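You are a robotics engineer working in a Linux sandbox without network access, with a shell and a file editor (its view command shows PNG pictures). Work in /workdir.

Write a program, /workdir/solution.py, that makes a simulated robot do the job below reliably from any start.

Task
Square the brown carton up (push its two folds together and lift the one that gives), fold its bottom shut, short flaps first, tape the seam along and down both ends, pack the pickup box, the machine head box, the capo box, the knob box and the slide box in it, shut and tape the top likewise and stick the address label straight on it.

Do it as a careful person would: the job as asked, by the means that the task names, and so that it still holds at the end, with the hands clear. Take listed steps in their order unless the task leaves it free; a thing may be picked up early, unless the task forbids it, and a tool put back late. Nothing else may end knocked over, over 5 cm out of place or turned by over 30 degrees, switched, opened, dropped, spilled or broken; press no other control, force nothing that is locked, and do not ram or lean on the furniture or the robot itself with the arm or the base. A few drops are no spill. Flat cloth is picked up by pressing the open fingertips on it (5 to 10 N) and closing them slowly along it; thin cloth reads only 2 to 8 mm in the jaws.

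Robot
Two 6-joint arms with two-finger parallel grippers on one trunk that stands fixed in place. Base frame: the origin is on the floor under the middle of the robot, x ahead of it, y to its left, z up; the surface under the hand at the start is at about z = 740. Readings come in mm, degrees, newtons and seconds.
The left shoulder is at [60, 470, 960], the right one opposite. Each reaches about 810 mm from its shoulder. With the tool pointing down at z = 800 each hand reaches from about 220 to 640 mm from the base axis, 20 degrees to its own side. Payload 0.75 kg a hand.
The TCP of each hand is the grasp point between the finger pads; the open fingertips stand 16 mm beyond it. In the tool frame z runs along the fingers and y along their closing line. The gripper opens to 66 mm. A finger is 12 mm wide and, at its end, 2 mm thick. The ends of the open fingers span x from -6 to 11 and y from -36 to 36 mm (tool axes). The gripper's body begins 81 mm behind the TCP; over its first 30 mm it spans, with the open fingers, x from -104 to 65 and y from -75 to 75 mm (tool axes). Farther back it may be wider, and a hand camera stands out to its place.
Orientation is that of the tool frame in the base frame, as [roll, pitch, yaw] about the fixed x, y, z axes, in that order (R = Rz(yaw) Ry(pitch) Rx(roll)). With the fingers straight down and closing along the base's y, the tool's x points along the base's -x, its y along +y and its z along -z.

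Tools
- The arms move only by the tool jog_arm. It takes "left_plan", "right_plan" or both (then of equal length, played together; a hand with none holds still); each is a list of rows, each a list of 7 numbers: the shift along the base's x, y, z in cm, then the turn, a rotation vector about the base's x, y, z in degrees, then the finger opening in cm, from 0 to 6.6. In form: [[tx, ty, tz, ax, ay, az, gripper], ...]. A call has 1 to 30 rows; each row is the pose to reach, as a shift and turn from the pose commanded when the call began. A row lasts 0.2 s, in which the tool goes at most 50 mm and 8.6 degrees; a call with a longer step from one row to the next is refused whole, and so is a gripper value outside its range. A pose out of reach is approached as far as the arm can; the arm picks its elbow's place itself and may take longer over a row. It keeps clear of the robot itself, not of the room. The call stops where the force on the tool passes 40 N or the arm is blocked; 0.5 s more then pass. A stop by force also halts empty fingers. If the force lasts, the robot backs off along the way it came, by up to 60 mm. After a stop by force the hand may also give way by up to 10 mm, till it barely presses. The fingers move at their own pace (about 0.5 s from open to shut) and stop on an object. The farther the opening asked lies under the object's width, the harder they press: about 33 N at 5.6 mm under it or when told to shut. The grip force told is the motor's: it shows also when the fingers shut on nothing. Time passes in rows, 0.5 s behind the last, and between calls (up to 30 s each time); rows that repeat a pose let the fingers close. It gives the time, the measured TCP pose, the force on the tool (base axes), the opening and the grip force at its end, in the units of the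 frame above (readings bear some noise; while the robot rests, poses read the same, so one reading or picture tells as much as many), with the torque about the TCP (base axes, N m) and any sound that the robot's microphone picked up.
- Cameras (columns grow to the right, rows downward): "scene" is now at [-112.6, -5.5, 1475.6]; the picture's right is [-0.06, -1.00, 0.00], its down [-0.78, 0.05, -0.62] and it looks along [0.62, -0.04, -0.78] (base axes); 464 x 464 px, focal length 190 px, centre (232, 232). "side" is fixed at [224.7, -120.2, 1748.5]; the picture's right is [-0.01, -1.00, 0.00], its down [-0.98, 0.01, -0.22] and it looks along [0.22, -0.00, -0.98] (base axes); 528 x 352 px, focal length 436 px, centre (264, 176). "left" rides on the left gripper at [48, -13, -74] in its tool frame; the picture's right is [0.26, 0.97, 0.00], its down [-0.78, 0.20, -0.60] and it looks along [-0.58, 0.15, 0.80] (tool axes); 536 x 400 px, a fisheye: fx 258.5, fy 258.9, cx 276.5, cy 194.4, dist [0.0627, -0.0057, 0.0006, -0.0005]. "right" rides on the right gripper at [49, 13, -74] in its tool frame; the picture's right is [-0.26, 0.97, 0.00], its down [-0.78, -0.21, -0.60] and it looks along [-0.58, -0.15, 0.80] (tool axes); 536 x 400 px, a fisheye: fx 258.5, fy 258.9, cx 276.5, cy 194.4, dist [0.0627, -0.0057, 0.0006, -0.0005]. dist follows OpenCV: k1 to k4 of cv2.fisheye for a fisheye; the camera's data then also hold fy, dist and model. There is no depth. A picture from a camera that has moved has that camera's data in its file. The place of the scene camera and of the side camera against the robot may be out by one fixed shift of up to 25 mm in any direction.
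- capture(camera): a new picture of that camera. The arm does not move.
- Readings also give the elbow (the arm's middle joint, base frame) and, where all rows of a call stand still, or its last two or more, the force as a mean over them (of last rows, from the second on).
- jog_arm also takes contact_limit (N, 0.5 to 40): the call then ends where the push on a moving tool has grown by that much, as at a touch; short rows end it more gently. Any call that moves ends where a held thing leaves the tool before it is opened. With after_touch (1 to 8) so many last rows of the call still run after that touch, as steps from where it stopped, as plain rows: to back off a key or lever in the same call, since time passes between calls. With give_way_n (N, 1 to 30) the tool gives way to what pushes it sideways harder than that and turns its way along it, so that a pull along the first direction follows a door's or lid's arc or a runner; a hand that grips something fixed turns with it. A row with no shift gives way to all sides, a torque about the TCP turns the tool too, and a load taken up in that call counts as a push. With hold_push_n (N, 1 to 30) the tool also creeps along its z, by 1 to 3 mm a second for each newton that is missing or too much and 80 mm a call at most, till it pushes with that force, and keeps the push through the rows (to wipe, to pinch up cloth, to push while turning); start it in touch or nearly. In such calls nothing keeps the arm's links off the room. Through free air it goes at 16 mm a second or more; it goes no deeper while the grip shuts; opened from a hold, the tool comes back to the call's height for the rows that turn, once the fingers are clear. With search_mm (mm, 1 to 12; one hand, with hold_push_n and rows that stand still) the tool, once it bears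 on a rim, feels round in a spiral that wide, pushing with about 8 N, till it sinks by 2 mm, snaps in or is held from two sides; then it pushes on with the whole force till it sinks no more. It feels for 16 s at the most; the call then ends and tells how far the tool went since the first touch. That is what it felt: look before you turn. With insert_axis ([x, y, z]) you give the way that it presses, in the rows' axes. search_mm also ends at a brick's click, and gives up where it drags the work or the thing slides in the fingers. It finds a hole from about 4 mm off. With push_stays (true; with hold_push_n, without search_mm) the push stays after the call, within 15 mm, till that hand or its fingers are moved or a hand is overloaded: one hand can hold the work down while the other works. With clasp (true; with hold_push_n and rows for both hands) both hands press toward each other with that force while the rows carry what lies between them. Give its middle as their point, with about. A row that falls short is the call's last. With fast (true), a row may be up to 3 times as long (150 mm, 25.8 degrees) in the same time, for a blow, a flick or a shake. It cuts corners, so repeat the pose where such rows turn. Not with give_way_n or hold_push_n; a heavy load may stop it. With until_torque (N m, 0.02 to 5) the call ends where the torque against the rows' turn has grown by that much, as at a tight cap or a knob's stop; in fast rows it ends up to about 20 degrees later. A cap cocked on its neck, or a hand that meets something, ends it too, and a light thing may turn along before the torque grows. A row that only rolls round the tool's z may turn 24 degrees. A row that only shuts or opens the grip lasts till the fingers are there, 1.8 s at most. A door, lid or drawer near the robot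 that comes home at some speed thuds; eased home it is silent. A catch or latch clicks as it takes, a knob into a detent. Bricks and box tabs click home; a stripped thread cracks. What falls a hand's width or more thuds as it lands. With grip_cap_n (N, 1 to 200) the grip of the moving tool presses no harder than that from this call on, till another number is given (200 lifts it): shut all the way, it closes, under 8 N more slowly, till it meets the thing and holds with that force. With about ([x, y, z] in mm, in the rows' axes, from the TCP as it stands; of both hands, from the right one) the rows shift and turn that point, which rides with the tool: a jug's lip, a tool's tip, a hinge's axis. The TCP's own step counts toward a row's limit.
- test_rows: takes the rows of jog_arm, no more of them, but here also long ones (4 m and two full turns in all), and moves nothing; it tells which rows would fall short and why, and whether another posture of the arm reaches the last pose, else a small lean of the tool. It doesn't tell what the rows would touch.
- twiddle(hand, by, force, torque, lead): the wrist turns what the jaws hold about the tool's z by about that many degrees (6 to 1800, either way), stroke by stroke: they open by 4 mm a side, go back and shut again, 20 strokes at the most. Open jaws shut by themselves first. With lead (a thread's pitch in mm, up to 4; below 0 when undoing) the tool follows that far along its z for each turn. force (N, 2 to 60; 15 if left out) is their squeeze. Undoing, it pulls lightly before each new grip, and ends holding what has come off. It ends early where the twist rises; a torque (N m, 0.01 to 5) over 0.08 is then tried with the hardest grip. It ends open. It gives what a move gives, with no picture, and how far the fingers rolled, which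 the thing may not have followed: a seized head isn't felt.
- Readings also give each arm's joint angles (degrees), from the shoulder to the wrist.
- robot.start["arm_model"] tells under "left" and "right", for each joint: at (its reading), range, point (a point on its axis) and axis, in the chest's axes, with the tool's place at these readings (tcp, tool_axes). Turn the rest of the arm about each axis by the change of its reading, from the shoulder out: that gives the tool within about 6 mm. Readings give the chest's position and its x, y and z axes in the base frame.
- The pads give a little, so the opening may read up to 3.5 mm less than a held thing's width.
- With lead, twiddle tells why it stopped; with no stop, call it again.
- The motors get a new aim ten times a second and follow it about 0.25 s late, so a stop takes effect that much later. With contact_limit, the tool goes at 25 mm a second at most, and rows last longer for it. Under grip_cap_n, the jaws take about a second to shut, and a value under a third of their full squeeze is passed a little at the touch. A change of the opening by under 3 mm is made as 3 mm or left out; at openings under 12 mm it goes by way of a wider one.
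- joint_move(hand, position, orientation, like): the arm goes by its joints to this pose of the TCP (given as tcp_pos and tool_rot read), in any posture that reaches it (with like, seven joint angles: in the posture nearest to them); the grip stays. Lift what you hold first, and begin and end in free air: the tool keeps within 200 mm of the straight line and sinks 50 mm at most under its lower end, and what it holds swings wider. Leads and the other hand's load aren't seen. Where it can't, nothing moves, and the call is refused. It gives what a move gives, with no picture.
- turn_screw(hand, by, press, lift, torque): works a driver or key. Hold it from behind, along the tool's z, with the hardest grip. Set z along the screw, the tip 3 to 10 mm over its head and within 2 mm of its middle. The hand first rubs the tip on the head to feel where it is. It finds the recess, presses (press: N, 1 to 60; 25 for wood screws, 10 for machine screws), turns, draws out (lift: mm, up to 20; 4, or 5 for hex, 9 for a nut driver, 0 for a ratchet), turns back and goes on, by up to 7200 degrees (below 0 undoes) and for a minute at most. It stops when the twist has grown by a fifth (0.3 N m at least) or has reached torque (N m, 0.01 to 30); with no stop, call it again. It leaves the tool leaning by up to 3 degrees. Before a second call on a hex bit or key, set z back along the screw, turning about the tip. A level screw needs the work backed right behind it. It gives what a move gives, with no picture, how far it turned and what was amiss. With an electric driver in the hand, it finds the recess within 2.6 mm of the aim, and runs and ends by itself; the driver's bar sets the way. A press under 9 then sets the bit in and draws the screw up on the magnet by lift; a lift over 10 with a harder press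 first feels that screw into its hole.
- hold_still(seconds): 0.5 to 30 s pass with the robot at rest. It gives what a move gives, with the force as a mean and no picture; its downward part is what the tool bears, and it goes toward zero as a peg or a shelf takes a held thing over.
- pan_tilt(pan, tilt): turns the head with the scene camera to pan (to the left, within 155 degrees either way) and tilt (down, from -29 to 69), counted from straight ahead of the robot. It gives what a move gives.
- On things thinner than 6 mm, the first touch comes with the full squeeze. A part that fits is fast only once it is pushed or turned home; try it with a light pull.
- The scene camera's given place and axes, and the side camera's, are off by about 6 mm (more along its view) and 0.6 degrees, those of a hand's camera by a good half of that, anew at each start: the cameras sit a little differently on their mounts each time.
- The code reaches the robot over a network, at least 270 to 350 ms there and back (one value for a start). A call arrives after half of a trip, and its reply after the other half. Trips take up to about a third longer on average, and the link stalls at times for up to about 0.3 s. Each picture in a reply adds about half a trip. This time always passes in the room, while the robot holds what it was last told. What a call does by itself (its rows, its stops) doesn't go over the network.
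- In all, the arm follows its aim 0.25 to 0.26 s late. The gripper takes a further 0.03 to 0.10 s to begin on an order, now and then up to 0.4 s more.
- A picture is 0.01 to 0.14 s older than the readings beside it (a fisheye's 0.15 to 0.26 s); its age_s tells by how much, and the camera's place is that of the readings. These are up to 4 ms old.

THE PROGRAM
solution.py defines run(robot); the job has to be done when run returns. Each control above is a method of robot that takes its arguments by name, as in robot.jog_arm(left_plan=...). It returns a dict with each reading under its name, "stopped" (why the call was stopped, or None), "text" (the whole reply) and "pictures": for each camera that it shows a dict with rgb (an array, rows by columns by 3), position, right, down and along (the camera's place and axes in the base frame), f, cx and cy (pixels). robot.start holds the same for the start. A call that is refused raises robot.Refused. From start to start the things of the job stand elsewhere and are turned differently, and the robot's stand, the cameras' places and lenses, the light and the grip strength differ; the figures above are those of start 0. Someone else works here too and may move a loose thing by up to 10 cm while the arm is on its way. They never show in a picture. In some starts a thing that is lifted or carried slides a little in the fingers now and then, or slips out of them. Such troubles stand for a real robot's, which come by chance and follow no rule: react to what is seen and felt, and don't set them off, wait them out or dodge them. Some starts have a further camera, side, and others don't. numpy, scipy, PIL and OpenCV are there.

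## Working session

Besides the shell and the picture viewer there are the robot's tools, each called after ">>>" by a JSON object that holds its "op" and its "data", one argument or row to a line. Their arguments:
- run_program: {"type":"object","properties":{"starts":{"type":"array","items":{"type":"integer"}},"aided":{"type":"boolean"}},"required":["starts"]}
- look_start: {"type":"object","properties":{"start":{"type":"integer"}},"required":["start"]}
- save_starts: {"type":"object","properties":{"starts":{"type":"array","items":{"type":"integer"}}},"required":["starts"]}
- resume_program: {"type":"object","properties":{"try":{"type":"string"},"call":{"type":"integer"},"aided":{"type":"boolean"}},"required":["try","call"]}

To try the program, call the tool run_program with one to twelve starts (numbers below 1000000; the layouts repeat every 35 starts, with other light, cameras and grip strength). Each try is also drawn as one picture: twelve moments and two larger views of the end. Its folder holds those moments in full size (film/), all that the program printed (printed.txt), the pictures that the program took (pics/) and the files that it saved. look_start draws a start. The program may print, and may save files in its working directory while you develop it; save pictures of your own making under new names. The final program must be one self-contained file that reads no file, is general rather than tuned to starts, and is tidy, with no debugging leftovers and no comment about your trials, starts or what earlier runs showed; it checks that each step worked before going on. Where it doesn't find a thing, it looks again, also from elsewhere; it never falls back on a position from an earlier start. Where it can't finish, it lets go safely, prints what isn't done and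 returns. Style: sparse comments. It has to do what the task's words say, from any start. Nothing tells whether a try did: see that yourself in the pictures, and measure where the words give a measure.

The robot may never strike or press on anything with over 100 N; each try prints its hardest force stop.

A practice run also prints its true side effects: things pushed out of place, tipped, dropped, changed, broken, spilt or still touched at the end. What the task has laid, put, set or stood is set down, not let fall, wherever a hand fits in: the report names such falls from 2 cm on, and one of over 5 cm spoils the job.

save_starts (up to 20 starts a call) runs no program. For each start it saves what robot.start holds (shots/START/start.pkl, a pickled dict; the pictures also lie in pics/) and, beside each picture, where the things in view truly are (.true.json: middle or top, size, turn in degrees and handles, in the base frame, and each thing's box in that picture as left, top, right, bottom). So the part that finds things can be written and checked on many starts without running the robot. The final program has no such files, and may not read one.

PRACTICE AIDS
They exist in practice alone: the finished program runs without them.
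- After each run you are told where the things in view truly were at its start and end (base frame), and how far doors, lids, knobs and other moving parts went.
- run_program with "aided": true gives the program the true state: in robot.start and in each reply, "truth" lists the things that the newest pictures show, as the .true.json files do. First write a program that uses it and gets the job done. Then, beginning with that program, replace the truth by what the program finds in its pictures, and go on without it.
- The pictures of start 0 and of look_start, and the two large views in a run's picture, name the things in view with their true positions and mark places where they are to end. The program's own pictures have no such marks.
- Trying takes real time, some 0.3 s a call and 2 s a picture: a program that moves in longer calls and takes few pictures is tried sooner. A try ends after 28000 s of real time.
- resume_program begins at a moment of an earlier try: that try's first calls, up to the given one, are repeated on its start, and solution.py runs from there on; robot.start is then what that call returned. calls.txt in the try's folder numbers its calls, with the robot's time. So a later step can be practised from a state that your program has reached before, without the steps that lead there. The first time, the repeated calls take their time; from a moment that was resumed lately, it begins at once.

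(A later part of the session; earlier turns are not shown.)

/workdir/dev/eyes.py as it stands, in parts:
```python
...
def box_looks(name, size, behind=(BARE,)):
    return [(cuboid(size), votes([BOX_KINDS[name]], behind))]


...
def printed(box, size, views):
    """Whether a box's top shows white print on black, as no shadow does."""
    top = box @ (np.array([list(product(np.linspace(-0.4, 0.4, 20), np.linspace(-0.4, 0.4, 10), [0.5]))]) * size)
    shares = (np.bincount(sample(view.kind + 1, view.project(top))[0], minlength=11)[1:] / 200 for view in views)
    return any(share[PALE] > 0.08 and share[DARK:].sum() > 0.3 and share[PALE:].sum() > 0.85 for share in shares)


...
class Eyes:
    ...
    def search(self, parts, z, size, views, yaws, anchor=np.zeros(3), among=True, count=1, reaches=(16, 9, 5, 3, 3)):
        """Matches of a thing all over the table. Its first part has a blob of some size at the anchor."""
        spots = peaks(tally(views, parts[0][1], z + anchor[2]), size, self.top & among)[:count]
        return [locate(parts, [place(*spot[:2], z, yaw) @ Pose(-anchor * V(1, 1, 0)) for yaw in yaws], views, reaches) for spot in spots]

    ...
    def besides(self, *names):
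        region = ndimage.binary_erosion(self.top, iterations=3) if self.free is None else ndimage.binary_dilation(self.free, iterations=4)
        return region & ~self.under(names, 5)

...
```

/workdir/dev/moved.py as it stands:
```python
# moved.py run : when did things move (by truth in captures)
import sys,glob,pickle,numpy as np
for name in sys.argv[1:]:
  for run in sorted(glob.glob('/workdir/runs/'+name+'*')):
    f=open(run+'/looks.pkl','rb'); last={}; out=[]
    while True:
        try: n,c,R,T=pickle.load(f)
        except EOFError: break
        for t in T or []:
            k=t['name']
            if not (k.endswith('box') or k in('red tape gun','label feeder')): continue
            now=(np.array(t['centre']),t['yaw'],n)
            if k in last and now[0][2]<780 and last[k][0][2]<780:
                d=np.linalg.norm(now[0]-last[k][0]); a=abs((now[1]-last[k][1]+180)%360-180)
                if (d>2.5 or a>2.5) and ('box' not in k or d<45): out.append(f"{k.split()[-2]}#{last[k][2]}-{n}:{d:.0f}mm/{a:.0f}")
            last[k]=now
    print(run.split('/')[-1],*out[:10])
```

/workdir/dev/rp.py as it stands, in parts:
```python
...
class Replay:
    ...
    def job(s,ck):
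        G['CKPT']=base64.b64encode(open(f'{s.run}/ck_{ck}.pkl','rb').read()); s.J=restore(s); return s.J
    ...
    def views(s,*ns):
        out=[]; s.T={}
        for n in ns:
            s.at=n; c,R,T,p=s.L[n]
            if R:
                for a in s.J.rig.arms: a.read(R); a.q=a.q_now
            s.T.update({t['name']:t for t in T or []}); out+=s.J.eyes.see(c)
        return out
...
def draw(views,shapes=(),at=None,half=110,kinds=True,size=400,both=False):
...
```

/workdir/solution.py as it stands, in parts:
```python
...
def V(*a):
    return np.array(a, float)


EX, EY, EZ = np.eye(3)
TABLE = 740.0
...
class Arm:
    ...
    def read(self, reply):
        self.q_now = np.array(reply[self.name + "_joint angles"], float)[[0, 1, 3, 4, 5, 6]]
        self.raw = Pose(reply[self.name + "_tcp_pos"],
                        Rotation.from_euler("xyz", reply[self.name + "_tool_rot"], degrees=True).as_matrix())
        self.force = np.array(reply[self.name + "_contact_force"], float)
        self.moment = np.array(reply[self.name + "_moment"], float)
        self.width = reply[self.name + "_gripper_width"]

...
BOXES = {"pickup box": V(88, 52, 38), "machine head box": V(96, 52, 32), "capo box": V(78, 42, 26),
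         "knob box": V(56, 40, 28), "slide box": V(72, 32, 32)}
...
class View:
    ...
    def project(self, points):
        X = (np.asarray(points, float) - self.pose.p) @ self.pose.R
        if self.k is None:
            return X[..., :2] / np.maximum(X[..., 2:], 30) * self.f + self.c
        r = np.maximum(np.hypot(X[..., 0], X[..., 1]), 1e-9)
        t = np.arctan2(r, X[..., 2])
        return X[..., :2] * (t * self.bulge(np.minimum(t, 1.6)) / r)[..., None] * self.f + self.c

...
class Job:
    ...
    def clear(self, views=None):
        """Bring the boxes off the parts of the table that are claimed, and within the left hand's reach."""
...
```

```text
truly, parts that move: brown carton left bottom flap turns from 90 (shut) to 0 (open) degrees: 0 at the start, 0 to 93.1 on the way, 89.7 at the end; brown carton front bottom flap turns from 90 (shut) to 0 (open) degrees: 0 at the start, -3.8 to 90.4 on the way, 90 at the end; brown carton left wall turns from 90 (shut) to 0 (open) degrees: 2 at the start, 2 to 91.7 on the way, 87.6 at the end; brown carton left top flap turns from 90 (shut) to 0 (open) degrees: 0 at the start, 0 to 98.8 on the way, 89.9 at the end; brown carton front top flap turns from 90 (shut) to 0 (open) degrees: 0 at the start, -41.5 to 90.3 on the way, 90.1 at the end; brown carton back bottom flap turns from 90 (shut) to 0 (open) degrees: 0 at the start, -5.4 to 90.3 on the way, 90 at the end; brown carton back wall turns from 90 (shut) to 0 (open) degrees: 178 at the start, 88.3 to 178 on the way, 92.4 at the end; brown carton back top flap turns from 90 (shut) to 0 (open) degrees: 0 at the start, -37 to 90.3 on the way, 90.2 at the end
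trying again: stopped in row 11 (right hand): the force on the tool passed its limit at 40 N (the readings are from after the stop); the commanded pose is now the measured one
trying again: a long flap isn't down
trying again: a long flap isn't down
trying again: a long flap isn't down
trying again: a long flap isn't down
trying again: a long flap isn't down
```

```bash
cd /workdir; sed -n 113,275p dev/job.py
```

```text
    def outline(self, pose, size, ends=0.0, sides=0.0):
        """Points all over a box's top, with margins."""
        return pose @ np.array([(x * (size[0] / 2 + ends), y * (size[1] / 2 + sides), size[2] / 2 - 8)
                                for x in np.linspace(-1, 1, 5) for y in np.linspace(-1, 1, 4)])

    def spots(self, name, centre, claimed):
        """Free places for a box on the table, the nearest to a point first."""
        size, free = self.eyes.sizes[name], self.eyes.free & ~np.asarray(claimed)
        blocks = [block for other, block in self.room.items() if other not in ("table", "stand", name)]
        fingers = [(box, V(36, self.eyes.sizes[other][1] + 44, 80)) for other, box in self.eyes.boxes.items() if other != name]
        gaps, clear = gauge(blocks), gauge(blocks + fingers)
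        inner = ndimage.binary_erosion(free, iterations=5) & ndimage.binary_erosion(self.eyes.top, iterations=8)
        grid = GRID[::3, ::3][inner[::3, ::3]] + EZ * (TABLE + size[2] / 2)
        grid = grid[(clear(dots(grid)) > size[1] / 2) & (grid[:, 0] < 620) & far_from(self.spoilt, grid, 25)]
        for point in sorted(grid, key=lambda p: np.linalg.norm(p[:2] - centre)):
            for spot in (place(*point, yaw) for yaw in range(0, 360, 30)):
                outline, gripped = self.outline(spot, size, 6, 6), self.outline(spot, size, -20, 20)
                if (charted(free, outline[None]).all() and min(clear(dots(outline)).min(), gaps(dots(gripped)).min()) > 3
                        and self.room.clutter.query(np.vstack([outline, gripped]) - EZ * 15)[0].min() > 18):
                    yield spot

    def reachable(self, arm, tool, name, limit=28, ignore=(), height=85):
        return bool(arm.postures(tool)) and self.rig.rate(arm, [tool + EZ * height, tool], ("table", name, *ignore))[0] < limit

    def pickable(self, name, arm, box=None, limit=28, packing=False):
        """The holds by which an arm can take a box, those with room for the fingers first."""
        box, size = box or self.eyes.boxes[name], self.eyes.sizes[name]
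        gaps = self.room.gauge(("table", name))
        rooms = [(gaps(finger_balls(box @ hold, min(66, size[1] + 24))).min(), hold) for hold in box_holds(size, packing)]
        for room, hold in sorted(rooms, key=lambda pair: (pair[0] < 3, pair[0] < 7)):
            tool = box @ hold
            barred = any(np.linalg.norm(tool @ ALONG_FINGERS - points, axis=1).max() < 7 for points in self.barred)
            if room > -4 and not barred and self.reachable(arm, tool, name, limit):
                yield hold

    def pick(self, name, arm, hold):
        """Grip a box. False where it lies otherwise than was thought."""
        size, box, rig = self.eyes.sizes[name], self.eyes.boxes[name], self.rig
        rig.begin(arm, [[[box @ hold + EZ * 85, box @ hold]]], min(66, size[1] + 24), ("table", name))
        for height, slack in ((32, 25), (0, 7)):
            rig.settle(arm)
            # A hold stays barred if the hand doesn't get there.
            self.barred.append(box @ hold @ ALONG_FINGERS)
            seen = self.eyes.look_at_box(name, arm) or (box if height else None)
            if seen is None or max(seen.gap(box)) > slack or np.any(self.eyes.sizes[name] != size):
                self.draw_back()
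                return False
            box = seen
            rig.move({arm: box @ hold + EZ * height}, step=16 if height else 8)
            self.barred.pop()
        if DRY: globals()["HELD"] = size[1]
        if not size[1] - 7 < rig.fingers(arm, 0) < size[1] + 6:
            rig.fingers(arm, 66)
            raise Mishap(f"the {name} isn't gripped")
        note(self, 'gripped ' + name, arm)
        del self.room[name]
        middle = hold.inv() @ (V(-1, 0, 1)[:, None] * EX * (size[0] - size[1]) / 2)
        arm.bear(0.1, np.column_stack([middle, [size[1] * 0.65] * 3]))
        return True

    def set_down(self, name, arm, hold, goal, ignore=()):
        rig, tool = self.rig, goal() @ hold
        above = 968 - tool.p[2] if ignore else 70
        rig.begin(arm, [[[tool + EZ * above, tool + EZ * 20]]], None, ("table", *BOXES, *ignore))
        rig.settle(arm)
        hold = self.eyes.box_in_hand(name, arm, hold)
        tool = goal(arm) @ hold
        rig.move({arm: [tool + EZ * above, tool + EZ * 22]}, step=12)
        rig.settle(arm)
        note(self, 'over', arm)
        rig.move({arm: tool - EZ * 2}, step=5)
        note(self, 'down', arm)
        if arm.now.p[2] > tool.p[2] + 14:
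            raise Mishap(f"the {name} doesn't go down")
        self.eyes.put_box(name, arm.now @ hold.inv())
        arm.bear()
        rig.fingers(arm, min(66, self.eyes.sizes[name][1] + 16))
        with suppress(Mishap):
            rig.move({arm: tool + EZ * above}, step=15)

    def carry(self, name, arm, hold, goal, ignore=()):
        """Take a box and set it down where goal() tells, or else back where it was. Tells whether it got there."""
        if not self.pick(name, arm, hold):
            return False
        size, origin, tries = self.eyes.sizes[name], self.eyes.boxes[name], 3 if ignore else 1
        for attempt in range(tries + 3):
            try:
                self.rig.move({arm: arm.aim + EZ * max(0, (845 if attempt == 0 else 968) - arm.aim.p[2])}, step=16)
                self.set_down(name, arm, hold, *((goal, ignore) if attempt < tries else (lambda *_: origin,)))
                return attempt < tries
            except Mishap as mishap:
                print("trying again:", mishap)
                log('CARRY', mishap, arm.width)
                if self.rig.fingers(arm, 0) < size[1] - 9:
                    arm.bear()
                    self.eyes.put_box(name, arm.now @ hold.inv())
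                    raise Mishap(f"the {name} has slipped out") from None
                self.spoilt += [goal().p] * (attempt == 0 and not ignore)
        raise Trouble(f"the {name} can't be set down")

    def relocate(self, name, centre, suits=None, anywhere=False):
        """Move a box to a free place on the table with whichever arm can."""
        suits = suits or (lambda spot: any(self.pickable(name, self.left, spot, 16)))
        for arm in self.rig.arms:
            holds = list(islice(self.pickable(name, arm), 6))
            for spot in islice(self.spots(name, centre, not anywhere and self.claimed), 400) if holds else ():
                hold = next((hold for hold in holds if self.reachable(arm, spot @ hold, name, 22)), None)
                if hold and suits(spot):
                    log('relocate', name, arm.name, self.eyes.boxes[name].p, spot.p, spot.yaw)
                    self.eyes.stand_back(self.rig.other(arm))
                    self.carry(name, arm, hold, lambda *_: spot)
                    return True
        return False

    def rakes(self, name):
        """Ways to draw a box nearer, as (cost, arm, direction, plan). Shoving other boxes along costs much."""
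        box, size, ignore = self.eyes.boxes[name], self.eyes.sizes[name], ("table", name)
        for swerve, arm in product((0, 30, -30, 55, -55), self.rig.arms):
            out = Rz(swerve) @ unit((box.p - arm.shoulder) * V(1, 1, 0))
            ahead = self.outline(box - out * 55, size)
            shoves, jams = (self.room.gauge(passed)(dots(ahead)).min() < 0 for passed in (ignore, (*ignore, *BOXES)))
            if not jams and charted(self.eyes.top, ahead[None] - EX * 25).all():
                plans = [plan for plan in rake_plans(arm, box, size, out) if far_from(self.spoilt, plan[1][0].p[None], 14)]
                cost, plan, _ = self.rig.choose(arm, plans, ignore)
                if plan:
                    yield cost + abs(swerve) / 3 + 100 * shoves, arm, out, plan

    def rake(self, name):
        """Draw a box nearer that neither hand can take, or else move one that is in the way of that."""
        rig, boxes, ignore = self.rig, self.eyes.boxes, ("table", name)
        box, way = boxes[name], min(self.rakes(name), key=lambda way: way[0], default=None)
        if way is None:
            return any(self.relocate(other, V(380, 260)) for other in boxes if 0 < boxes[other].gap(box)[0] < 160)
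        _, arm, out, plan = way
        log('rake', name, arm.name, round(way[0]), box.p, out, plan[1][0].p)
        self.eyes.stand_back(rig.other(arm))
        rig.begin(arm, [plan], 66, ignore)
        seen = self.eyes.look_at_box(name, arm)
        if seen and seen.gap(box)[0] < 12:
            self.spoilt.append(plan[1][0].p)
            near, down, pull, leave = rig.begin(arm, [[[pose + (seen.p - box.p) for pose in leg] for leg in plan]], 0, ignore)
            rig.move({arm: near[1]})
            rig.settle(arm)
            rig.move({arm: down + pull + leave}, step=6)
            self.eyes.put_box(name, seen - out * 48)
        return True

    def clear(self, views=None):
        """Bring the boxes off the parts of the table that are claimed, and within the left hand's reach."""
        covered = lambda name: charted(self.claimed, self.outline(self.eyes.boxes[name], self.eyes.sizes[name])[None]).sum()

        def step(attempt):
            self.eyes.look_at_boxes(None if attempt else views)
            far = [name for name in self.eyes.boxes if "flat" in self.claims and not any(self.pickable(name, self.left))]
            names = sorted((name for name in self.eyes.boxes if covered(name) or name in far), key=covered)
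            log('in the way', names, [(n, self.eyes.boxes[n].p, round(self.eyes.boxes[n].yaw)) for n in far])
            return not (any(self.relocate(name, V(380, 260)) for name in names)
                        or any(self.relocate(name, V(300, 20), anywhere=True) for name in far)
                        or any(self.rake(name) for name in far))
        self.retry(step, 24, "the boxes are in the carton's way")

    # -- making room
```

```bash
cd /workdir && cat runs/120_start181/log.txt | /tmp/f 170 | tail -45; python3 dev/moved.py 120_start181 | head
```

```text
begin set_down left 18.3 [0] 1 [ 19.4 13.9 117.3 5.4 50.1 -40.4]
over #229 l e[-0.1 -0. -0.1] F[ 2.5 4.3 -3.7] w39 | C[499, -317, 742] yaw-78 
down #230 l e[-0.9 0.3 0.4] F[0.5 1.5 1.6] w39 | C[499, -317, 742] yaw-78 
rake pickup box right 47 [461. -0.7 759. ] [0.2 1. 0. ] [458.3 -15.2 781.9]
begin rake right 29.9 [0] 1 [ 40.5 37.2 82.5 47.5 33.9 -69.8]
rake pickup box left 45 [461.3 2.2 759. ] [ 0.2 -1. 0. ] [456.2 14.2 783.1]
begin rake left 26.8 [0] 1 [ 44.1 35.9 80.8 23.4 31.9 -30.1]
begin rake left 17.8 [0] 1 [ 43.5 35.8 80.9 24.1 32. -31.1]
rake pickup box right 44 [448.9 59.9 759. ] [0.1 1. 0. ] [447.1 43.6 780.1]
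begin rake right 25.5 [0] 1 [ 43.8 43.4 76.1 63. 32.9 -83. ]
rake pickup box left 140 [448.4 61.8 759. ] [ 0.7 -0.7 0. ] [432. 20. 784.7]
begin rake left 37.7 [0] 1 [ 47.2 36.6 74.9 10.7 47.3 -14. ]
begin rake left 36.7 [0] 1 [ 46.7 37.1 73.9 10.9 47.8 -14.6]
rake pickup box right 39 [439.9 83.8 759. ] [0.6 0.8 0. ] [436.8 69.9 781.9]
begin rake right 31.6 [0] 1 [ 47.7 47.5 63. 39. 40.1 -58.4]
rake pickup box right 37 [438. 84. 759.] [0.6 0.8 0. ] [434.8 69. 780.9]
begin rake right 29.4 [0] 1 [ 46.9 46.2 68.3 50.1 35.7 -69.4]
rake pickup box right 37 [448.5 80.4 759. ] [0.6 0.8 0. ] [445.1 65.5 780.9]
begin rake right 29.4 [0] 1 [ 46.1 46.8 67.1 49.5 36.1 -68.6]
rake pickup box right 47 [448.4 81.4 759. ] [0.1 1. 0. ] [447. 65.8 780.9]
begin rake right 29.2 [0] 1 [ 45.9 47.1 66.4 49.2 36.4 -68.4]
rake pickup box right 39 [447.5 81.2 759. ] [0.6 0.8 0. ] [444.1 66.3 780.9]
begin rake right 31.2 [0] 1 [ 46.2 46.8 67. 49.5 36.1 -68.5]
rake pickup box right 45 [447.9 80.8 759. ] [0.1 1. 0. ] [446.4 64.4 780.1]
begin rake right 26.7 [0] 1 [ 45.3 46.5 70.1 59.3 34.1 -78.4]
rake pickup box right 47 [448.5 81.1 759. ] [0.1 1. 0. ] [447.1 65.5 780.9]
begin rake right 29.0 [0] 1 [ 45.9 47.1 66.5 49.3 36.4 -68.4]
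rake pickup box right 35 [447.3 80.3 759. ] [0.6 0.8 0. ] [443.9 64.6 780.1]
begin rake right 26.8 [0] 1 [ 45.5 46.2 70.7 59.6 33.8 -78.6]
rake pickup box right 45 [447.8 80.8 759. ] [0.1 1. 0. ] [446.3 64.4 780.1]
begin rake right 26.8 [0] 1 [ 45.3 46.5 70.1 59.3 34.1 -78.4]
rake pickup box right 39 [447.6 81.4 759. ] [0.6 0.8 0. ] [444.3 66.4 780.9]
begin rake right 30.7 [0] 1 [ 46.2 46.9 66.9 49.4 36.1 -68.5]
rake pickup box right 49 [448. 81.9 759. ] [0.1 1. 0. ] [446.6 66.2 780.9]
begin rake right 30.7 [0] 1 [ 46. 47.2 66.3 49.2 36.5 -68.3]
rake pickup box right 48 [448. 81.7 759. ] [0.1 1. 0. ] [446.6 66.1 780.9]
begin rake right 29.7 [0] 1 [ 46. 47.1 66.4 49.2 36.4 -68.4]
begin rake right 28.6 [0] 1 [ 46. 47.1 66.4 49.2 36.4 -68.4]
rake pickup box right 40 [438.6 84.4 759. ] [0.6 0.8 0. ] [432.8 72.6 783.1]
begin rake right 31.7 [0] 1 [ 52.7 46.1 62.3 14.1 37.6 -20.5]
begin rake right 23.6 [0] 1 [ 52.4 45.7 63.1 14.5 37.3 -21.1]
rake pickup box left 137 [444.3 75.1 759. ] [ 0.7 -0.7 0. ] [416.5 42.8 784.7]
begin rake left 34.9 [0] 1 [ 53.3 34.1 79.4 -13.6 51.2 48. ]
begin rake left 31.6 [0] 1 [ 53.9 33. 81.4 -14. 50.6 49.1]
MISHAP the pickup box isn't to be seen
120_start181 head#305-310:23mm/27 slide#305-310:5mm/1 head#551-558:6mm/0 head#576-581:3mm/5
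```

```bash
cd /workdir && head -42 runs/120_start181/log.txt | cut -c1-230; grep -n "def \|^class " dev/eyes.py dev/sight.py
```

```text
===== 0 find the things t 0.0 call 0
begin aim left 0.9 [0] 20 [ 31.5  -1.1  99.8  39.6  64.3 -67.4]
begin aim right 2.2 [0] 20 [ -23.2   -8.5   99.6   32.   102.7 -104.1]
begin aim left 1.1 [0] 20 [ 31.5  -1.1  99.8  39.6  64.3 -67.4]
begin aim right 1.5 [6] 20 [-39.3 -23.4 122.2  48.4  90.8 153.4]
stock 0.98 [(470, 14), (184, 25), (163, 10), (594, 0), (475, 1), (447, 0), (422, 29)]
CHECKPOINT 1 59
===== 1 make room t 172.4 call 59
  see carton #63 276/1 [ 501.9 -313.6  740. ] -78 L skew 3(2.0) flaps [-0.  0.  0.  0.]([0.0, None, 0.0, 0.0]) err[3.9 3.2] 0.1
site standing 19 [ 378. -182.  740.] -52 144
site lying 13 [ 452. -170.  740.] -66 94
site flat 38 [ 430. -205.  740.] -78 35
  see slide box #67 67/6 [607.5 -90.9 756. ] 2 err[2.5 4.1 0. ] 1.8 [72. 32. 32.]
  see knob box #67 65/0 [507.8 -82.9 754. ] -19 err[2.8 3.1 0. ] -0.1 [56. 40. 28.]
  see capo box #67 104/0 [387.6 -93.9 753. ] -2 err[3.6 2.1 0. ] 0.3 [78. 42. 26.]
  see machine head box #67 110/0 [467.8   2.1 756. ] 11 err[3.8 2.1 0. ] 0.6 [96. 52. 32.]
  see pickup box #67 15/2 [461.5   3.2 759. ] 9 err[ 114.5 -166.8    0. ] 55.4 [88. 52. 38.]
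in the way ['slide box', 'pickup box', 'machine head box', 'capo box', 'knob box'] [('pickup box', array([461.5,   3.2, 759. ]), 9), ('machine head box', array([467.8,   2.1, 756. ]), 11), ('capo box', array([387.6, -93.9, 753. ])
relocate capo box right [387.6 -93.9 753. ] [315.  25. 753.] 0.0
begin pick right 1.7 [0] 1 [48.7 34.8 79.3  0.7 65.3 52.8]
  see capo box #72 84/1 [387.4 -92.5 753. ] -2 err[3.4 3.5 0. ] 0.3 [78. 42. 26.]
  see capo box #76 91/1 [387.2 -92.3 753. ] -2 err[3.2 3.7 0. ] 0.3 [78. 42. 26.]
TEXT 78 left_mean force: [0.11, 0.06, -0.11]
TEXT 78 right_mean force: [0.4, -0.57, 6.07]
gripped capo box #78 r e[ 1.  -0.7 -2.3] F[ 0.9 -0.4  6.5] w41  | C[499, -317, 742] yaw-78 tilt0 bbf=0 fbf=0 ftf=0 lbf=0 ltf=0 lw=2 
begin set_down right 0.4 [0] 1 [62.6 48.2 57.4  0.7 73.8 65. ]
  see capo box #84 62/2 [316.9  26.4 822.7] -1 err[ 2.9  3.4 -2.3] 0.3 [1.7 0.5]
over #88 r e[ 1.   2.7 -2.7] F[ 1.9 -1.7 -0.4] w41  | C[499, -317, 742] yaw-78 tilt0 fbf=0 ftf=0 lbf=0 ltf=0 lw=2 
down #89 r e[ 1.2  3.2 -0.1] F[ 1.9 -0.2  6.9] w41  | C[499, -317, 742] yaw-78 tilt0 fbf=0 ftf=0 lbf=0 ltf=0 lw=2 
  see slide box #95 64/7 [607.9 -91.9 756. ] -1 err[2.9 3.1 0. ] -0.6 [72. 32. 32.]
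  see knob box #95 69/0 [508.  -83.1 754. ] -20 err[3.  2.9 0. ] -0.5 [56. 40. 28.]
  see capo box #95 71/0 [317.3  24.3 753. ] -1 err[2.3 3.3 0. ] -0.5 [78. 42. 26.]
  see machine head box #95 117/0 [467.6   2.7 756. ] 10 err[3.6 2.7 0. ] 0.2 [96. 52. 32.]
  see pickup box #95 29/8 [460.7   3.9 759. ] 11 err[ 113.7 -166.1    0. ] 57.1 [88. 52. 38.]
in the way ['slide box', 'pickup box', 'machine head box', 'capo box', 'knob box'] [('pickup box', array([460.7,   3.9, 759. ]), 11), ('machine head box', array([467.6,   2.7, 756. ]), 10), ('slide box', array([607.9, -91.9, 756. 
relocate capo box left [317.3  24.3 753. ] [375. 265. 753.] 119.99999999999999
begin aim right 2.8 [0] 20 [ -24.3   -8.6   99.4   32.6  102.6 -102.3]
begin pick left 2.1 [0] 1 [58.  38.2 72.4  5.4 70.8 57.7]
  see capo box #100 66/0 [317.6  22.2 753. ] -1 err[2.6 1.2 0. ] -0.5 [78. 42. 26.]
  see capo box #104 65/0 [317.1  22.3 753. ] -1 err[2.1 1.3 0. ] -0.6 [78. 42. 26.]
gripped capo box #106 l e[-1.  -0.8 -1.5] F[-0.3  0.3  8.7] w41  | C[499, -317, 742] yaw-78 tilt0 bbf=0 fbf=0 ftf=0 lbf=0 ltf=0 lw=2 
begin set_down left 1.6 [0] 1 [ 30.9  17.2 112.6   5.4  51.6 151.1]
dev/eyes.py:21:def slid(pose, x):
dev/eyes.py:25:def posed(pose, parts):
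dev/eyes.py:29:def box_looks(name, size, behind=(BARE,)):
dev/eyes.py:33:def both_fingers(points, opening):
dev/eyes.py:37:def cells(points):
dev/eyes.py:41:def charted(chart, points):
dev/eyes.py:45:def patch(points):
dev/eyes.py:50:def tally(views, vote, z):
dev/eyes.py:60:def empty(views, points):
dev/eyes.py:66:def peaks(chart, size, among):
dev/eyes.py:73:class Match:
dev/eyes.py:76:    def __init__(self, thing, met, missed):
dev/eyes.py:81:def best(matches):
dev/eyes.py:85:def locate(parts, guesses, views, reaches=(16, 9, 5, 3, 3)):
dev/eyes.py:87:    def match(guess, reaches):
dev/eyes.py:97:def in_hand(parts, tool, hold, views, spread):
dev/eyes.py:104:def printed(box, size, views):
dev/eyes.py:111:def varied(carton, x):
dev/eyes.py:115:def leeway(carton):
dev/eyes.py:120:def match_carton(carton, views):
dev/eyes.py:125:def brown_covered(carton, views):
dev/eyes.py:130:def grope_for_carton(carton, views):
dev/eyes.py:143:class Eyes:
dev/eyes.py:144:    def __init__(self, rig):
dev/eyes.py:158:    def see(self, *names):
dev/eyes.py:173:    def hide_floor(self, view):
dev/eyes.py:177:    def seat(self, view):
dev/eyes.py:183:    def facing(self, arm, eye, target, roll):
dev/eyes.py:188:    def aim(self, arm, target, eyes):
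dev/eyes.py:192:    def stand_back(self, *arms):
dev/eyes.py:198:    def lost(self, name):
dev/eyes.py:205:    def survey(self):
dev/eyes.py:224:    def tour(self, arm, targets):
dev/eyes.py:238:    def find_table(self, views):
dev/eyes.py:248:    def search(self, parts, z, size, views, yaws, anchor=np.zeros(3), among=True, count=1, reaches=(16, 9, 5, 3, 3)):
dev/eyes.py:253:    def find_mount(self, views):
dev/eyes.py:257:        def model(x):
dev/eyes.py:264:    def calibrate(self, views, things, reaches):
dev/eyes.py:266:        def model(x):
dev/eyes.py:279:    def take_stock(self, views, flat):
dev/eyes.py:314:    def map_clutter(self, views):
dev/eyes.py:326:    def under(self, names, margin):
dev/eyes.py:331:    def besides(self, *names):
dev/eyes.py:337:    def put_gun(self, gun):
dev/eyes.py:341:    def search_gun(self, views, parts=GUN, rest=Pose()):
dev/eyes.py:348:    def look_at_gun(self, least=0.55):
dev/eyes.py:356:    def find_gun(self):
dev/eyes.py:377:    def gun_in_hand(self, arm, hold, views=None):
dev/eyes.py:386:    def put_label(self, label):
dev/eyes.py:390:    def search_label(self, views):
dev/eyes.py:394:    def look_at_label(self):
dev/eyes.py:405:    def label_on_feeder(self):
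dev/eyes.py:410:    def label_on_carton(self, spot):
dev/eyes.py:417:    def put_box(self, name, box):
dev/eyes.py:421:    def search_box(self, name, size, views, among=True):
dev/eyes.py:428:    def find_box(self, name, views, reach=0, least=4):
dev/eyes.py:449:    def look_at_boxes(self, views=None):
dev/eyes.py:456:    def hunt(self, target, arms):
dev/eyes.py:468:    def look_at_box(self, name, arm):
dev/eyes.py:471:    def box_in_hand(self, name, arm, hold):
dev/eyes.py:479:    def box_in_carton(self, name):
dev/eyes.py:491:    def expect(self, **state):
dev/eyes.py:496:    def search_carton(self, way, views):
dev/eyes.py:503:    def look_at_carton(self, views=None):
dev/eyes.py:519:    def seam_taped(self):
dev/eyes.py:526:        def contrast(view, points):
dev/sight.py:13:def votes(own, behind=(BARE,)):
dev/sight.py:20:def table_tint(rgb):
dev/sight.py:26:def sample(image, pixels, how=cv2.INTER_NEAREST):
dev/sight.py:31:class View:
dev/sight.py:34:    def __init__(self, name, picture, tint):
dev/sight.py:51:    def bulge(self, t):
dev/sight.py:55:    def project(self, points):
dev/sight.py:63:    def ground(self):
dev/sight.py:72:    def zoom(self, points):
dev/sight.py:76:    def hide(self, balls, outlines=()):
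dev/sight.py:86:    def shadow(self, faces, scale=1):
dev/sight.py:95:    def cover(self, faces, vote):
dev/sight.py:99:    def edges(self, faces, vote, reach):
dev/sight.py:133:def fit(model, spread, views, reaches=(16, 9, 5, 3, 3), start=None):
dev/sight.py:149:        def gaps(x):
```

```bash
cd /workdir && sed -n 25,110p dev/eyes.py; sed -n 196,335p dev/eyes.py; sed -n 415,490p dev/eyes.py
```

```text
def posed(pose, parts):
    return [(pose @ faces, vote) for faces, vote in parts]


def box_looks(name, size, behind=(BARE,)):
    return [(cuboid(size), votes([BOX_KINDS[name]], behind))]


def both_fingers(points, opening):
    return np.array([(points + EY * opening / 2) * V(1, side, 1) for side in (1, -1)])


def cells(points):
    return (points[..., 1::-1] - GRID[0, 0, 1::-1]) / 5


def charted(chart, points):
    return sample(chart.astype(np.uint8), cells(points)) > 0


def patch(points):
    """The convex part of the map that some points span."""
    return cv2.fillPoly(np.zeros(GRID.shape[:2], np.uint8), [cv2.convexHull(np.round(cells(points)).astype(np.int32))], 1) > 0


def tally(views, vote, z):
    """A map of the table: the mean vote of the views on each point at a height."""
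    total, count = 0.0, 0.5
    for view in views:
        kind = sample(view.kind + 1, view.project(GRID + EZ * z))
        total = total + np.r_[0, vote][kind]
        count = count + ((kind > 0) & (kind != HIDDEN + 1))
    return total / count


def empty(views, points):
    """Which points some view looks through to the bare table."""
    bare = lambda view: cv2.erode((view.kind == BARE).astype(np.uint8), np.ones((3, 3)))
    return sum(sample(bare(view), view.project(points)) for view in views) > len(views) // 12


def peaks(chart, size, among):
    """The places on a map that stand out as blobs of a size, the clearest first."""
    chart = ndimage.gaussian_filter(chart, size / 25) - ndimage.gaussian_filter(np.maximum(chart, 0), size / 7)
    tops = among & (chart == ndimage.maximum_filter(chart, int(size / 8)))
    return GRID[tops][np.argsort(-chart[tops])]


class Match:
    """Where a thing was found, and how much of its outline the pictures bear out and belie."""

    def __init__(self, thing, met, missed):
        self.thing, self.met, self.missed = thing, met, missed
        self.score, self.share = met - missed, met / (met + missed + 1)


def best(matches):
    return max(matches, key=lambda match: match.score, default=Match(None, 0, 0))


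def locate(parts, guesses, views, reaches=(16, 9, 5, 3, 3)):
    """The best match of a thing that rests on something, from some first guesses."""
    def match(guess, reaches):
        x, met, missed = fit(lambda x: posed(slid(guess, x), parts), V(25, 25, 15), views, reaches)
        return Match(slid(guess, x), met, missed)
    if len(guesses) > 1:
        cover = lambda guess: sum(view.cover(*part) for view in views for part in posed(guess, parts))
        guesses = sorted(guesses, key=cover, reverse=True)[:max(2, len(guesses) // 3)]
        guesses = [best(match(guess, reaches[:-1]) for guess in guesses).thing]
    return match(guesses[0], reaches)


def in_hand(parts, tool, hold, views, spread):
    """How a held thing has settled between the fingers: the tool in its frame."""
    moved = lambda x: hold @ Pose(x[:3], turn(x[3:])).inv()
    x, met, missed = fit(lambda x: posed(tool @ moved(x).inv(), parts), spread, views, (16, 12, 9, 5, 3, 3))
    return Match(moved(x), met, missed)


def printed(box, size, views):
    """Whether a box's top shows white print on black, as no shadow does."""
    top = box @ (np.array([list(product(np.linspace(-0.4, 0.4, 20), np.linspace(-0.4, 0.4, 10), [0.5]))]) * size)
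    shares = (np.bincount(sample(view.kind + 1, view.project(top))[0], minlength=11)[1:] / 200 for view in views)
    return any(share[PALE] > 0.08 and share[DARK:].sum() > 0.3 and share[PALE:].sum() > 0.85 for share in shares)


                self.aim(arm, WORK.p + EZ * 90, [eye, eye + V(-30, 30 * arm.side, 20)])

    def lost(self, name):
        """The next look will be from elsewhere."""
        self.aside = Rz(self.rig.dice.uniform(0, 360)) @ V(70, 0, 0)
        return Mishap(f"the {name} isn't to be seen")

    # -- the survey

    def survey(self):
        """Find the things, the errors of the arms and cameras, and the free room."""
        self.room.update(low=(Pose((500, 0, 760)), (600, 2000, 200)), tall=(Pose((850, 0, 870)), (440, 2000, 280)),
                         side=(Pose((300, -830, 1000)), (2000, 200, 1000)))
        self.stand_back()
        for _ in range(3):
            views = self.see()
            self.find_table(views[:len(self.fixed)])
            flat = best(self.search(FLAT, TABLE, 260, views[:len(self.fixed)], range(-120, 60, 30), reaches=(36, 20, 12, 8, 5, 3))).thing
            for arm in self.rig.arms:
                far = V(470, 170, TABLE) if arm.side > 0 else V(520, -560, TABLE)
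                near, between, last = (flat.p + (far - flat.p) * share for share in (0.1, 0.5, 0.9))
                views += self.tour(arm, [near, between if arm.side > 0 else (flat.p + V(450, 100, TABLE)) / 2, last])
                self.stand_back(arm)
            if self.take_stock(views, flat):
                del self.room["low"], self.room["tall"], self.room["side"]
                return
        raise Trouble("not all things of the job are to be seen")

    def tour(self, arm, targets):
        """Pictures from a hand in many postures."""
        low, high = (V(200, -40, 990), V(500, 380, 1130)) if arm.side > 0 else (V(200, -620, 990), V(520, -60, 1130))
        other, dice, views = self.rig.other(arm), self.rig.dice, []
        for _ in range(400):
            eye, target = dice.uniform(low, high), targets[len(views) % len(targets)]
            if len(views) < 9 and np.linalg.norm(eye - target) < 480:
                pose = self.facing(arm, eye, target, 100 * len(views) + dice.uniform(-40, 40))
                cost, _, path = self.rig.choose(arm, [[[pose]]], (), other.balls(other.q))
                if cost < 8:
                    self.rig.travel(arm, path[0], 66)
                    views += self.see(arm.name)
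        return views

    def find_table(self, views):
        bare = ndimage.binary_opening(tally(views, votes([BARE], ()), TABLE) > 0.3, iterations=2)
        patches = ndimage.label(bare)[0]
        large = bare & (np.bincount(patches.ravel())[patches] > 300)
        if not large.any():
            raise Trouble("the table isn't to be seen")
        self.top = patch(GRID[large])
        # The table's right end stands against a wall.
        self.room["wall"] = (Pose((300, min(GRID[large][:, 1].min(), -720) - 110, 1000)), (2000, 200, 1000))

    def search(self, parts, z, size, views, yaws, anchor=np.zeros(3), among=True, count=1, reaches=(16, 9, 5, 3, 3)):
        """Matches of a thing all over the table. Its first part has a blob of some size at the anchor."""
        spots = peaks(tally(views, parts[0][1], z + anchor[2]), size, self.top & among)[:count]
        return [locate(parts, [place(*spot[:2], z, yaw) @ Pose(-anchor * V(1, 1, 0)) for yaw in yaws], views, reaches) for spot in spots]

    def find_mount(self, views):
        """Where a hand's camera sits against its fingertips."""
        views = [copy(view) for view in views]

        def model(x):
            for view in views:
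                view.pose = view.tool.inv() @ view.given @ Pose(x[:3], turn(x[3:]))
            return [(both_fingers(FINGERTIP, views[0].opening), FINGER_VOTES)]
        x = fit(model, V(5, 5, 5, .15, .15, .15), views, (9, 5, 3, 2, 1))[0]
        return Pose(x[:3], turn(x[3:]))

    def calibrate(self, views, things, reaches):
        """Fit the errors of the cameras and arms together with the places of some things, each a (pose, parts)."""
        def model(x):
            for name, k in zip(CAMERAS, range(0, 24, 6)):
                self.mounts[name] = self.nominal[name] @ Pose(x[k:k + 3], turn(x[k + 3:k + 6]))
            for arm, k in zip(self.rig.arms, (24, 33)):
                arm.offset, arm.shift = x[k:k + 6], x[k + 6:k + 9]
            for view in views:
                self.seat(view)
            return sum((posed(slid(pose, x[42 + 3 * k:]), parts) for k, (pose, parts) in enumerate(things)), [])
        x, met, missed = fit(model, np.r_[ERRORS, [20, 20, 5] * len(things)], views, reaches,
                             np.r_[self.errors, [0, 0, 0] * len(things)])
        self.errors = x[:42]
        return Match([slid(thing[0], x[42 + 3 * k:]) for k, thing in enumerate(things)], met, missed)

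    def take_stock(self, views, flat):
        for name in self.arms:
            self.nominal[name] = self.find_mount([view for view in views if view.name == name][::2])
        for attempt in range(6):
            self.errors = ERRORS * self.rig.dice.normal(size=len(ERRORS)) * min(attempt, 0.8)
            match = self.calibrate(views, [(flat, FLAT)], (70, 50, 35, 20, 12, 8, 4))
            if match.share > 0.87:
                break
        else:
            return False
        flat, = match.thing
        self.find_table(views)
        self.carton = self.last_seen = Carton(flat @ Pose((-WIDE, 0, 0)), skew=2)
        self.expect()
        found = [self.search_gun(views), self.search_label(views)]
        if min(match.share for match in found) < 0.5:
            return False
        self.put_gun(found[0].thing)
        self.put_label(found[1].thing)
        found += [self.search_box(name, BOXES[name], views) for name in BOXES]
        if min(match.share for match in found) < 0.5:
            return False
        looks = [FLAT, GUN, STICKER] + [box_looks(name, size) for name, size in BOXES.items()]
        whole = self.calibrate(views, list(zip([flat] + [match.thing for match in found], looks)), (10, 5, 3, 3))
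        flat, gun, label, *boxes = whole.thing
        self.expect(frame=flat @ Pose((-WIDE, 0, 0)))
        self.put_gun(gun)
        self.put_label(label)
        for name, box in zip(BOXES, boxes):
            self.put_box(name, box)
        log('stock', round(whole.share, 2), [(round(m.met), round(m.missed)) for m in found])
        if whole.share > 0.75:
            self.map_clutter(views)
        return whole.share > 0.75

    def map_clutter(self, views):
        """All that isn't seen to be empty, and is none of the job's things, is to be kept off."""
        top = ndimage.binary_erosion(self.top, iterations=3)
        self.free = top & (empty(views, GRID + EZ * TABLE) | self.under(("carton", "gun", "feeder", *BOXES), 24))
        solid, points = ndimage.binary_opening(top & ~self.free)[::2, ::2], [np.zeros((1, 3))]
        for height in range(5, 280, 10):
            level = GRID[::2, ::2] + EZ * (TABLE + height)
            solid = solid & ~empty(views, level)
            points.append(level[ndimage.binary_opening(solid, np.ones((2, 2)))])
        self.room.clutter = cKDTree(np.vstack(points))
        self.free |= ~top & np.roll(self.free, -5, axis=0)

    def under(self, names, margin):
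        """The part of the map that some of the room's blocks stand on."""
        return np.any([np.all(np.abs(pose.inv() @ GRID)[..., :2] < np.divide(size, 2)[:2] + margin, axis=2)
                       for name, (pose, size) in self.room.items() if name.startswith(names)], axis=0)

    def besides(self, *names):
        region = ndimage.binary_erosion(self.top, iterations=3) if self.free is None else ndimage.binary_dilation(self.free, iterations=4)
        return region & ~self.under(names, 5)

    # -- the gun and the label
    # -- the boxes

    def put_box(self, name, box):
        self.boxes[name] = place(*box.p[:2], TABLE + self.sizes[name][2] / 2, box.yaw)
        self.room[name] = (self.boxes[name], self.sizes[name])

    def search_box(self, name, size, views, among=True):
        dark = BOX_KINDS[name] == DARK
        among = among & self.besides("feeder", "gun", *(other for other in self.boxes if dark and other != name))
        matches = self.search(box_looks(name, size), TABLE + size[2] / 2, BOXES[name][0], views, range(0, 180, 30),
                              EZ * size[2] / 4, among, 20 if dark else 3)
        return best(match for match in matches if not dark or printed(match.thing, size, views) or match.share > 0.9)

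    def find_box(self, name, views, reach=0, least=4):
        """Whether a box is where it was, or else within some reach of that place on any of its sides."""
        size, last = self.sizes[name], self.boxes[name]
        match = locate(box_looks(name, size), [last], views)
        if BOX_KINDS[name] == DARK and printed(match.thing, size, views):
            # Its outline doesn't show against other dark things.
            match = Match(match.thing, match.met, match.missed / 4)
        doubtful = match.missed > 0.4 * match.met + 3
        among = (np.linalg.norm((GRID - last.p)[..., :2], axis=2) < reach) & (GRID[..., 0] < 800)
        for order in ([0, 1, 2], [0, 2, 1], [1, 2, 0]) if doubtful and reach else ():
            other = self.search_box(name, BOXES[name][order], views, among)
            if other.share > 0.6 and other.score > max(least, 1.15 * match.score):
                match, size = other, BOXES[name][order]
        check(name, match, size)
        if doubtful and not reach:
            return False
        if match.share > 0.55 and match.met > 4:
            self.sizes[name] = size
            self.put_box(name, match.thing)
        return match.share > 0.55 or match.missed < 3

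    def look_at_boxes(self, views=None):
        views = views or self.see()
        for name in [name for name in reversed(BOXES) if name in self.boxes and not self.find_box(name, views)]:
            views = self.hunt(self.boxes[name].p, self.rig.arms)
            if not any(self.find_box(name, views, reach) for reach in (160, np.inf)):
                raise self.lost(name)

    def hunt(self, target, arms):
        """Pictures of the place where a thing was, also from near by."""
        views = []
        self.stand_back()
        for arm in arms:
            eyes = [target + unit(arm.shoulder - target) * V(far, far, 0) + self.aside + EZ * 330 for far in (100, 180, 260, 340, 20)]
            with suppress(Mishap):
                self.aim(arm, target, eyes)
                views += self.see(arm.name)
            self.stand_back(arm)
        return views + self.see()

    def look_at_box(self, name, arm):
        return self.boxes[name] if self.find_box(name, self.see(*self.fixed, arm.name), 160, 18) else None

    def box_in_hand(self, name, arm, hold):
        """A box is taken to have turned in the fingers only where that fits clearly better."""
        looks, views = box_looks(name, self.sizes[name], (BARE, BROWN)), self.see(*self.fixed, arm.name)
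        level, turned = (in_hand(looks, arm.now, hold, views, V(8, 1, rise, 1.5, pitch, 1.5)) for rise, pitch in ((3, 1.5), (8, 8)))
        match = turned if turned.share > level.share + 0.03 else level
        check(name, Match(arm.now @ match.thing.inv(), match.met, match.missed), hold.gap(match.thing))
        return match.thing if match.share > (0.7 if max(hold.gap(match.thing)) < 6 else 0.86) and match.met > 12 else hold

    def box_in_carton(self, name):
        """Whether a box that has slipped out over the carton lies in it."""
        rim = self.carton.frame
        if np.any(np.abs(rim.inv() @ self.boxes[name].p)[:2] > INNER + 30):
            return False
        views, inside = self.hunt(rim.p, self.rig.arms[1:])[:1], patch(rim @ cuboid((*2 * INNER, 0))[0])
        shown = [ndimage.uniform_filter(tally(views, votes([BOX_KINDS[name]], ()), TABLE + z), 5)[inside].max() for z in (30, 70)]
        log('in carton', name, shown)
        return max(shown) > 0.3

    # -- the carton
```

```bash
cd /workdir && sed -n 1,30p dev/sight.py; grep -n "BOX" dev/things.py | head; grep -n "^BOXES" -A10 dev/things.py; cat dev/rp.py | head -40
```

```text
# ---------------------------------------------------------------- pictures

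BARE, BROWN, ORANGE, RED, YELLOW, BLUE, GREEN, PALE, DARK, HIDDEN = range(10)
# Chroma against the table's green: red minus green, yellow minus blue.
HUES = np.array([(BARE, 0, 0), (BROWN, .115, .09), (BROWN, .15, .13), (BROWN, .17, .2), (ORANGE, .23, .3), (ORANGE, .28, .4),
                 (RED, .25, .12), (RED, .42, .23), (YELLOW, .1, .24), (YELLOW, .16, .4), (BLUE, -.03, -.2), (GREEN, -.11, .01),
                 (DARK, .085, .045), (PALE, .07, .02), (PALE, .055, -.06), (PALE, .04, -.1)], np.float32)
FINGER = np.array([(-9, -2, 19), (-9, 6, 19), (-30, 40, -45), (-40, -12, -80), (26, 44, -75), (26, -6, -75), (14, 4, 19)], float)


def votes(own, behind=(BARE,)):
    """For each kind of pixel: 1 where it shows a thing, -1 where it shows what can only lie behind it."""
    table = np.zeros(10, np.float32)
    table[list(own)], table[list(behind)] = 1, -1
    return table


def table_tint(rgb):
    pixels = rgb[::2, ::2].reshape(-1, 3) + 4.0
    r, g, b = pixels.T
    return np.median(pixels[(r < 0.95 * g) & (b < 0.88 * g) & (r > 0.7 * g) & (g > 60)], axis=0)


def sample(image, pixels, how=cv2.INTER_NEAREST):
    spots = pixels.reshape(len(pixels), -1, 2).astype(np.float32)
    return cv2.remap(image, spots, None, how).reshape(pixels.shape[:-1] + image.shape[2:])


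7:BOXES = {"pickup box": V(88, 52, 38), "machine head box": V(96, 52, 32), "capo box": V(78, 42, 26),
7:BOXES = {"pickup box": V(88, 52, 38), "machine head box": V(96, 52, 32), "capo box": V(78, 42, 26),
8-         "knob box": V(56, 40, 28), "slide box": V(72, 32, 32)}
9-LABEL, FEEDER = V(114, 76, 0), V(118, 120, 75)
10-ROLL, ROLLER, HANDLE, TAIL = V(34.5, 8, 0), V(141, -50, 0), V(-52, -18.4, 0), V(-126, -18.4, 0)
11-# The gun rests on its side; after a fall, it may stand on either edge or lie on its other side.
12-GUN_RESTS = (Pose(), Pose(EZ * 20, Ry(-20.5) @ Rx(-90)), Pose(EZ * 16, Ry(-6) @ Rx(90)), Pose(EZ * -4, Rx(180)))
13-# Where both hands can work on the standing carton, and the heights of its rim when it is bottom up and upright.
14-WORK, BOTTOM_UP, UPRIGHT = place(378, -182, TABLE, -52), HIGH + FLAP, HIGH + CARD / 2
15-INWARD = (EX, -EX, EY, -EY)
16-
17-
# offline replay helpers
import sys,glob,pickle,json,runpy,base64,os,numpy as np,cv2
from PIL import Image
os.chdir('/tmp/dry')
G=runpy.run_path('/tmp/dry/solution.py')['run'].__globals__; globals().update(G)
class Replay:
    Refused=Exception
    def __init__(s,name):
        s.run=sorted(glob.glob('/workdir/runs/'+name+'*'))[0]; f=open(s.run+'/looks.pkl','rb'); L=[]
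        while True:
            try: L.append(pickle.load(f))
            except EOFError: break
        P=sorted(glob.glob(s.run+'/pics/*.png'),key=lambda p:(int(p.split('/')[-1].split('_')[0]),p)); P=[p for p in P if '/000_' not in p]
        s.L={l[0]:(*l[1:],p) for l,p in zip(L[::-1],P[::-1])}; s.start={}
    def job(s,ck):
        G['CKPT']=base64.b64encode(open(f'{s.run}/ck_{ck}.pkl','rb').read()); s.J=restore(s); return s.J
    def capture(s,camera):
        c,R,T,p=s.L[s.at]; d=json.load(open(p[:-3]+'json')); d['rgb']=np.array(Image.open(p).convert('RGB'))
        return {'pictures':{c:d}}
    def views(s,*ns):
        out=[]; s.T={}
        for n in ns:
            s.at=n; c,R,T,p=s.L[n]
            if R:
                for a in s.J.rig.arms: a.read(R); a.q=a.q_now
            s.T.update({t['name']:t for t in T or []}); out+=s.J.eyes.see(c)
        return out
    def batch(s,n):
        ns=[n]
        while ns[0]-1 in s.L and s.L[ns[0]-1][0] not in [s.L[k][0] for k in ns]: ns.insert(0,ns[0]-1)
        return s.views(*ns)
PAL=np.array([(60,110,70),(150,110,60),(255,140,0),(220,0,0),(255,255,0),(0,80,255),(0,255,0),(235,235,235),(20,20,20),(120,0,140)],np.uint8)
def draw(views,shapes=(),at=None,half=110,kinds=True,size=400,both=False):
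    rows=[]
    for mode in ((0,1) if both else (int(kinds),)):
      ims=[]
      for v in views:
        im=PAL[v.kind] if mode else np.clip(v.colour*np.array([90,110,85]),0,255).astype(np.uint8)
        c=v.project(at) if at is not None else np.array(im.shape[1::-1])/2; h=half*(v.zoom(at) if at is not None else 1); k=size/2/h
        M=np.array([[k,0,size/2-k*c[0]],[0,k,size/2-k*c[1]]]); im=cv2.warpAffine(im,M,(size,size),flags=cv2.INTER_NEAREST if mode else cv2.INTER_CUBIC)
```

```bash
cd /workdir && cp solution.py /tmp/dry/solution.py 2>/dev/null; cat dev/da.sh | head; sed -n 40,60p dev/rp.py; grep -n "BOX_KINDS =" -A2 dev/eyes.py; cat > /tmp/e1.py <<'EOF'
exec(open('/workdir/dev/rp.py').read())
R=Replay('120_start181'); J=R.job(1)
ns=[n for n in sorted(R.L) if n<=59]; views=R.views(*ns)
print([(n,R.L[n][0]) for n in ns])
E=J.eyes
tr=V(347,170,759)
sel=[v for v in views if 20<v.project(tr)[0]<v.kind.shape[1]-20 and 20<v.project(tr)[1]<v.kind.shape[0]-20][:12]
import itertools
E.boxes.clear()
for n in BOXES: J.room.pop(n,None)
name='pickup box'; size=BOXES[name]
among=E.besides('feeder','gun')
ms=E.search(box_looks(name,size),TABLE+size[2]/2,size[0],views,range(0,180,30),EZ*size[2]/4,among,20)
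for m in ms: print(m.thing.p,round(m.thing.yaw),round(m.met),round(m.missed),round(m.share,2),printed(m.thing,size,views))
draw(sel[:4]+sel[-2:],at=V(400,90,759),half=160,both=True,size=260)
EOF
python3 /tmp/e1.py
```

```text
#!/bin/bash
# dry-run many layouts, two at a time
cd /workdir/dev; export OMP_NUM_THREADS=1 OPENBLAS_NUM_THREADS=1
echo ${@:-$(seq 0 34)} | tr ' ' '\n' | xargs -P2 -I{} sh -c 'python3 dry.py {} > /tmp/dry/{}.out 2>&1; echo {} $(grep -c relocate /tmp/dry/{}/log.txt) $(grep "^site" /tmp/dry/{}/log.txt | sed "s/site \(.\)[a-z]*/\1/; s/740\. *//; s/\.[0-9]*//g") $(grep "trying again" /tmp/dry/{}.out | sort | uniq -c | cut -c1-90) $(tail -1 /tmp/dry/{}.out | sed "s/<run_path>.//" | cut -c1-100)'
        M=np.array([[k,0,size/2-k*c[0]],[0,k,size/2-k*c[1]]]); im=cv2.warpAffine(im,M,(size,size),flags=cv2.INTER_NEAREST if mode else cv2.INTER_CUBIC)
        for faces,col in zip(shapes,[(0,255,255),(255,0,255),(255,255,255)]):
            p,al=edge_points(faces); px=(v.project(p-al/2)-c)*k+size/2; m=np.zeros((size,size),np.uint8)
            for poly in px.reshape(len(faces),-1,2): cv2.fillPoly(m,[np.round(poly).astype(np.int32)],1)
            cv2.drawContours(im,cv2.findContours(m,cv2.RETR_LIST,cv2.CHAIN_APPROX_NONE)[0],-1,col,1)
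        ims.append(im)
      rows.append(np.hstack(ims))
    Image.fromarray(np.vstack(rows)).save('/workdir/v/a.png')
7:BOX_KINDS = dict(zip(BOXES, (DARK, RED, BLUE, YELLOW, GREEN)))
8-# The looks of things: their parts as (faces, votes).
9-FLAT = [(Carton(Pose((-WIDE, 0, 0)), skew=2).skin(), CARTON_VOTES)]
[(3, 'scene'), (4, 'side'), (5, 'left'), (6, 'right'), (8, 'left'), (11, 'left'), (13, 'left'), (18, 'left'), (20, 'left'), (22, 'left'), (25, 'left'), (30, 'left'), (32, 'left'), (35, 'right'), (37, 'right'), (40, 'right'), (44, 'right'), (46, 'right'), (49, 'right'), (52, 'right'), (55, 'right'), (58, 'right')]
[496.2 265.3 759. ] 89 140 143 0.49 False
[  418.5 -1004.8   759. ] 178 33 16 0.65 True
[  807.4 -1001.7   759. ] -5 30 23 0.56 True
[  675.5 -1000.8   759. ] -1 40 29 0.57 True
[  563.1 -1001.8   759. ] -177 33 22 0.59 False
[625.5 611.  759. ] 87 12 15 0.43 False
[624.4 548.5 759. ] 92 19 15 0.55 False
[ 616.9 -519.8  759. ] -17 28 74 0.27 False
[ 468.1 -565.6  759. ] 14 50 133 0.27 False
[ 476.  -220.8  759. ] 12 73 101 0.42 False
[ 515. -345.  759.] 0 0 1 0.0 False
[461.4   2.4 759. ] 11 119 22 0.84 False
[500.3 -53.7 759. ] 102 45 140 0.24 False
[382.9 -94.9 759. ] -2 46 334 0.12 False
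[614.9 -80.7 759. ] 45 8 359 0.02 False
[372.5 655.5 759. ] 40 9 33 0.21 False
[670.   82.7 759. ] 132 22 159 0.12 True
[831.2 281.2 759. ] 51 5 68 0.07 False
[339.7 383.2 759. ] -172 13 90 0.13 False
[1003.8  -77.9  759. ] 92 54 50 0.52 True
```

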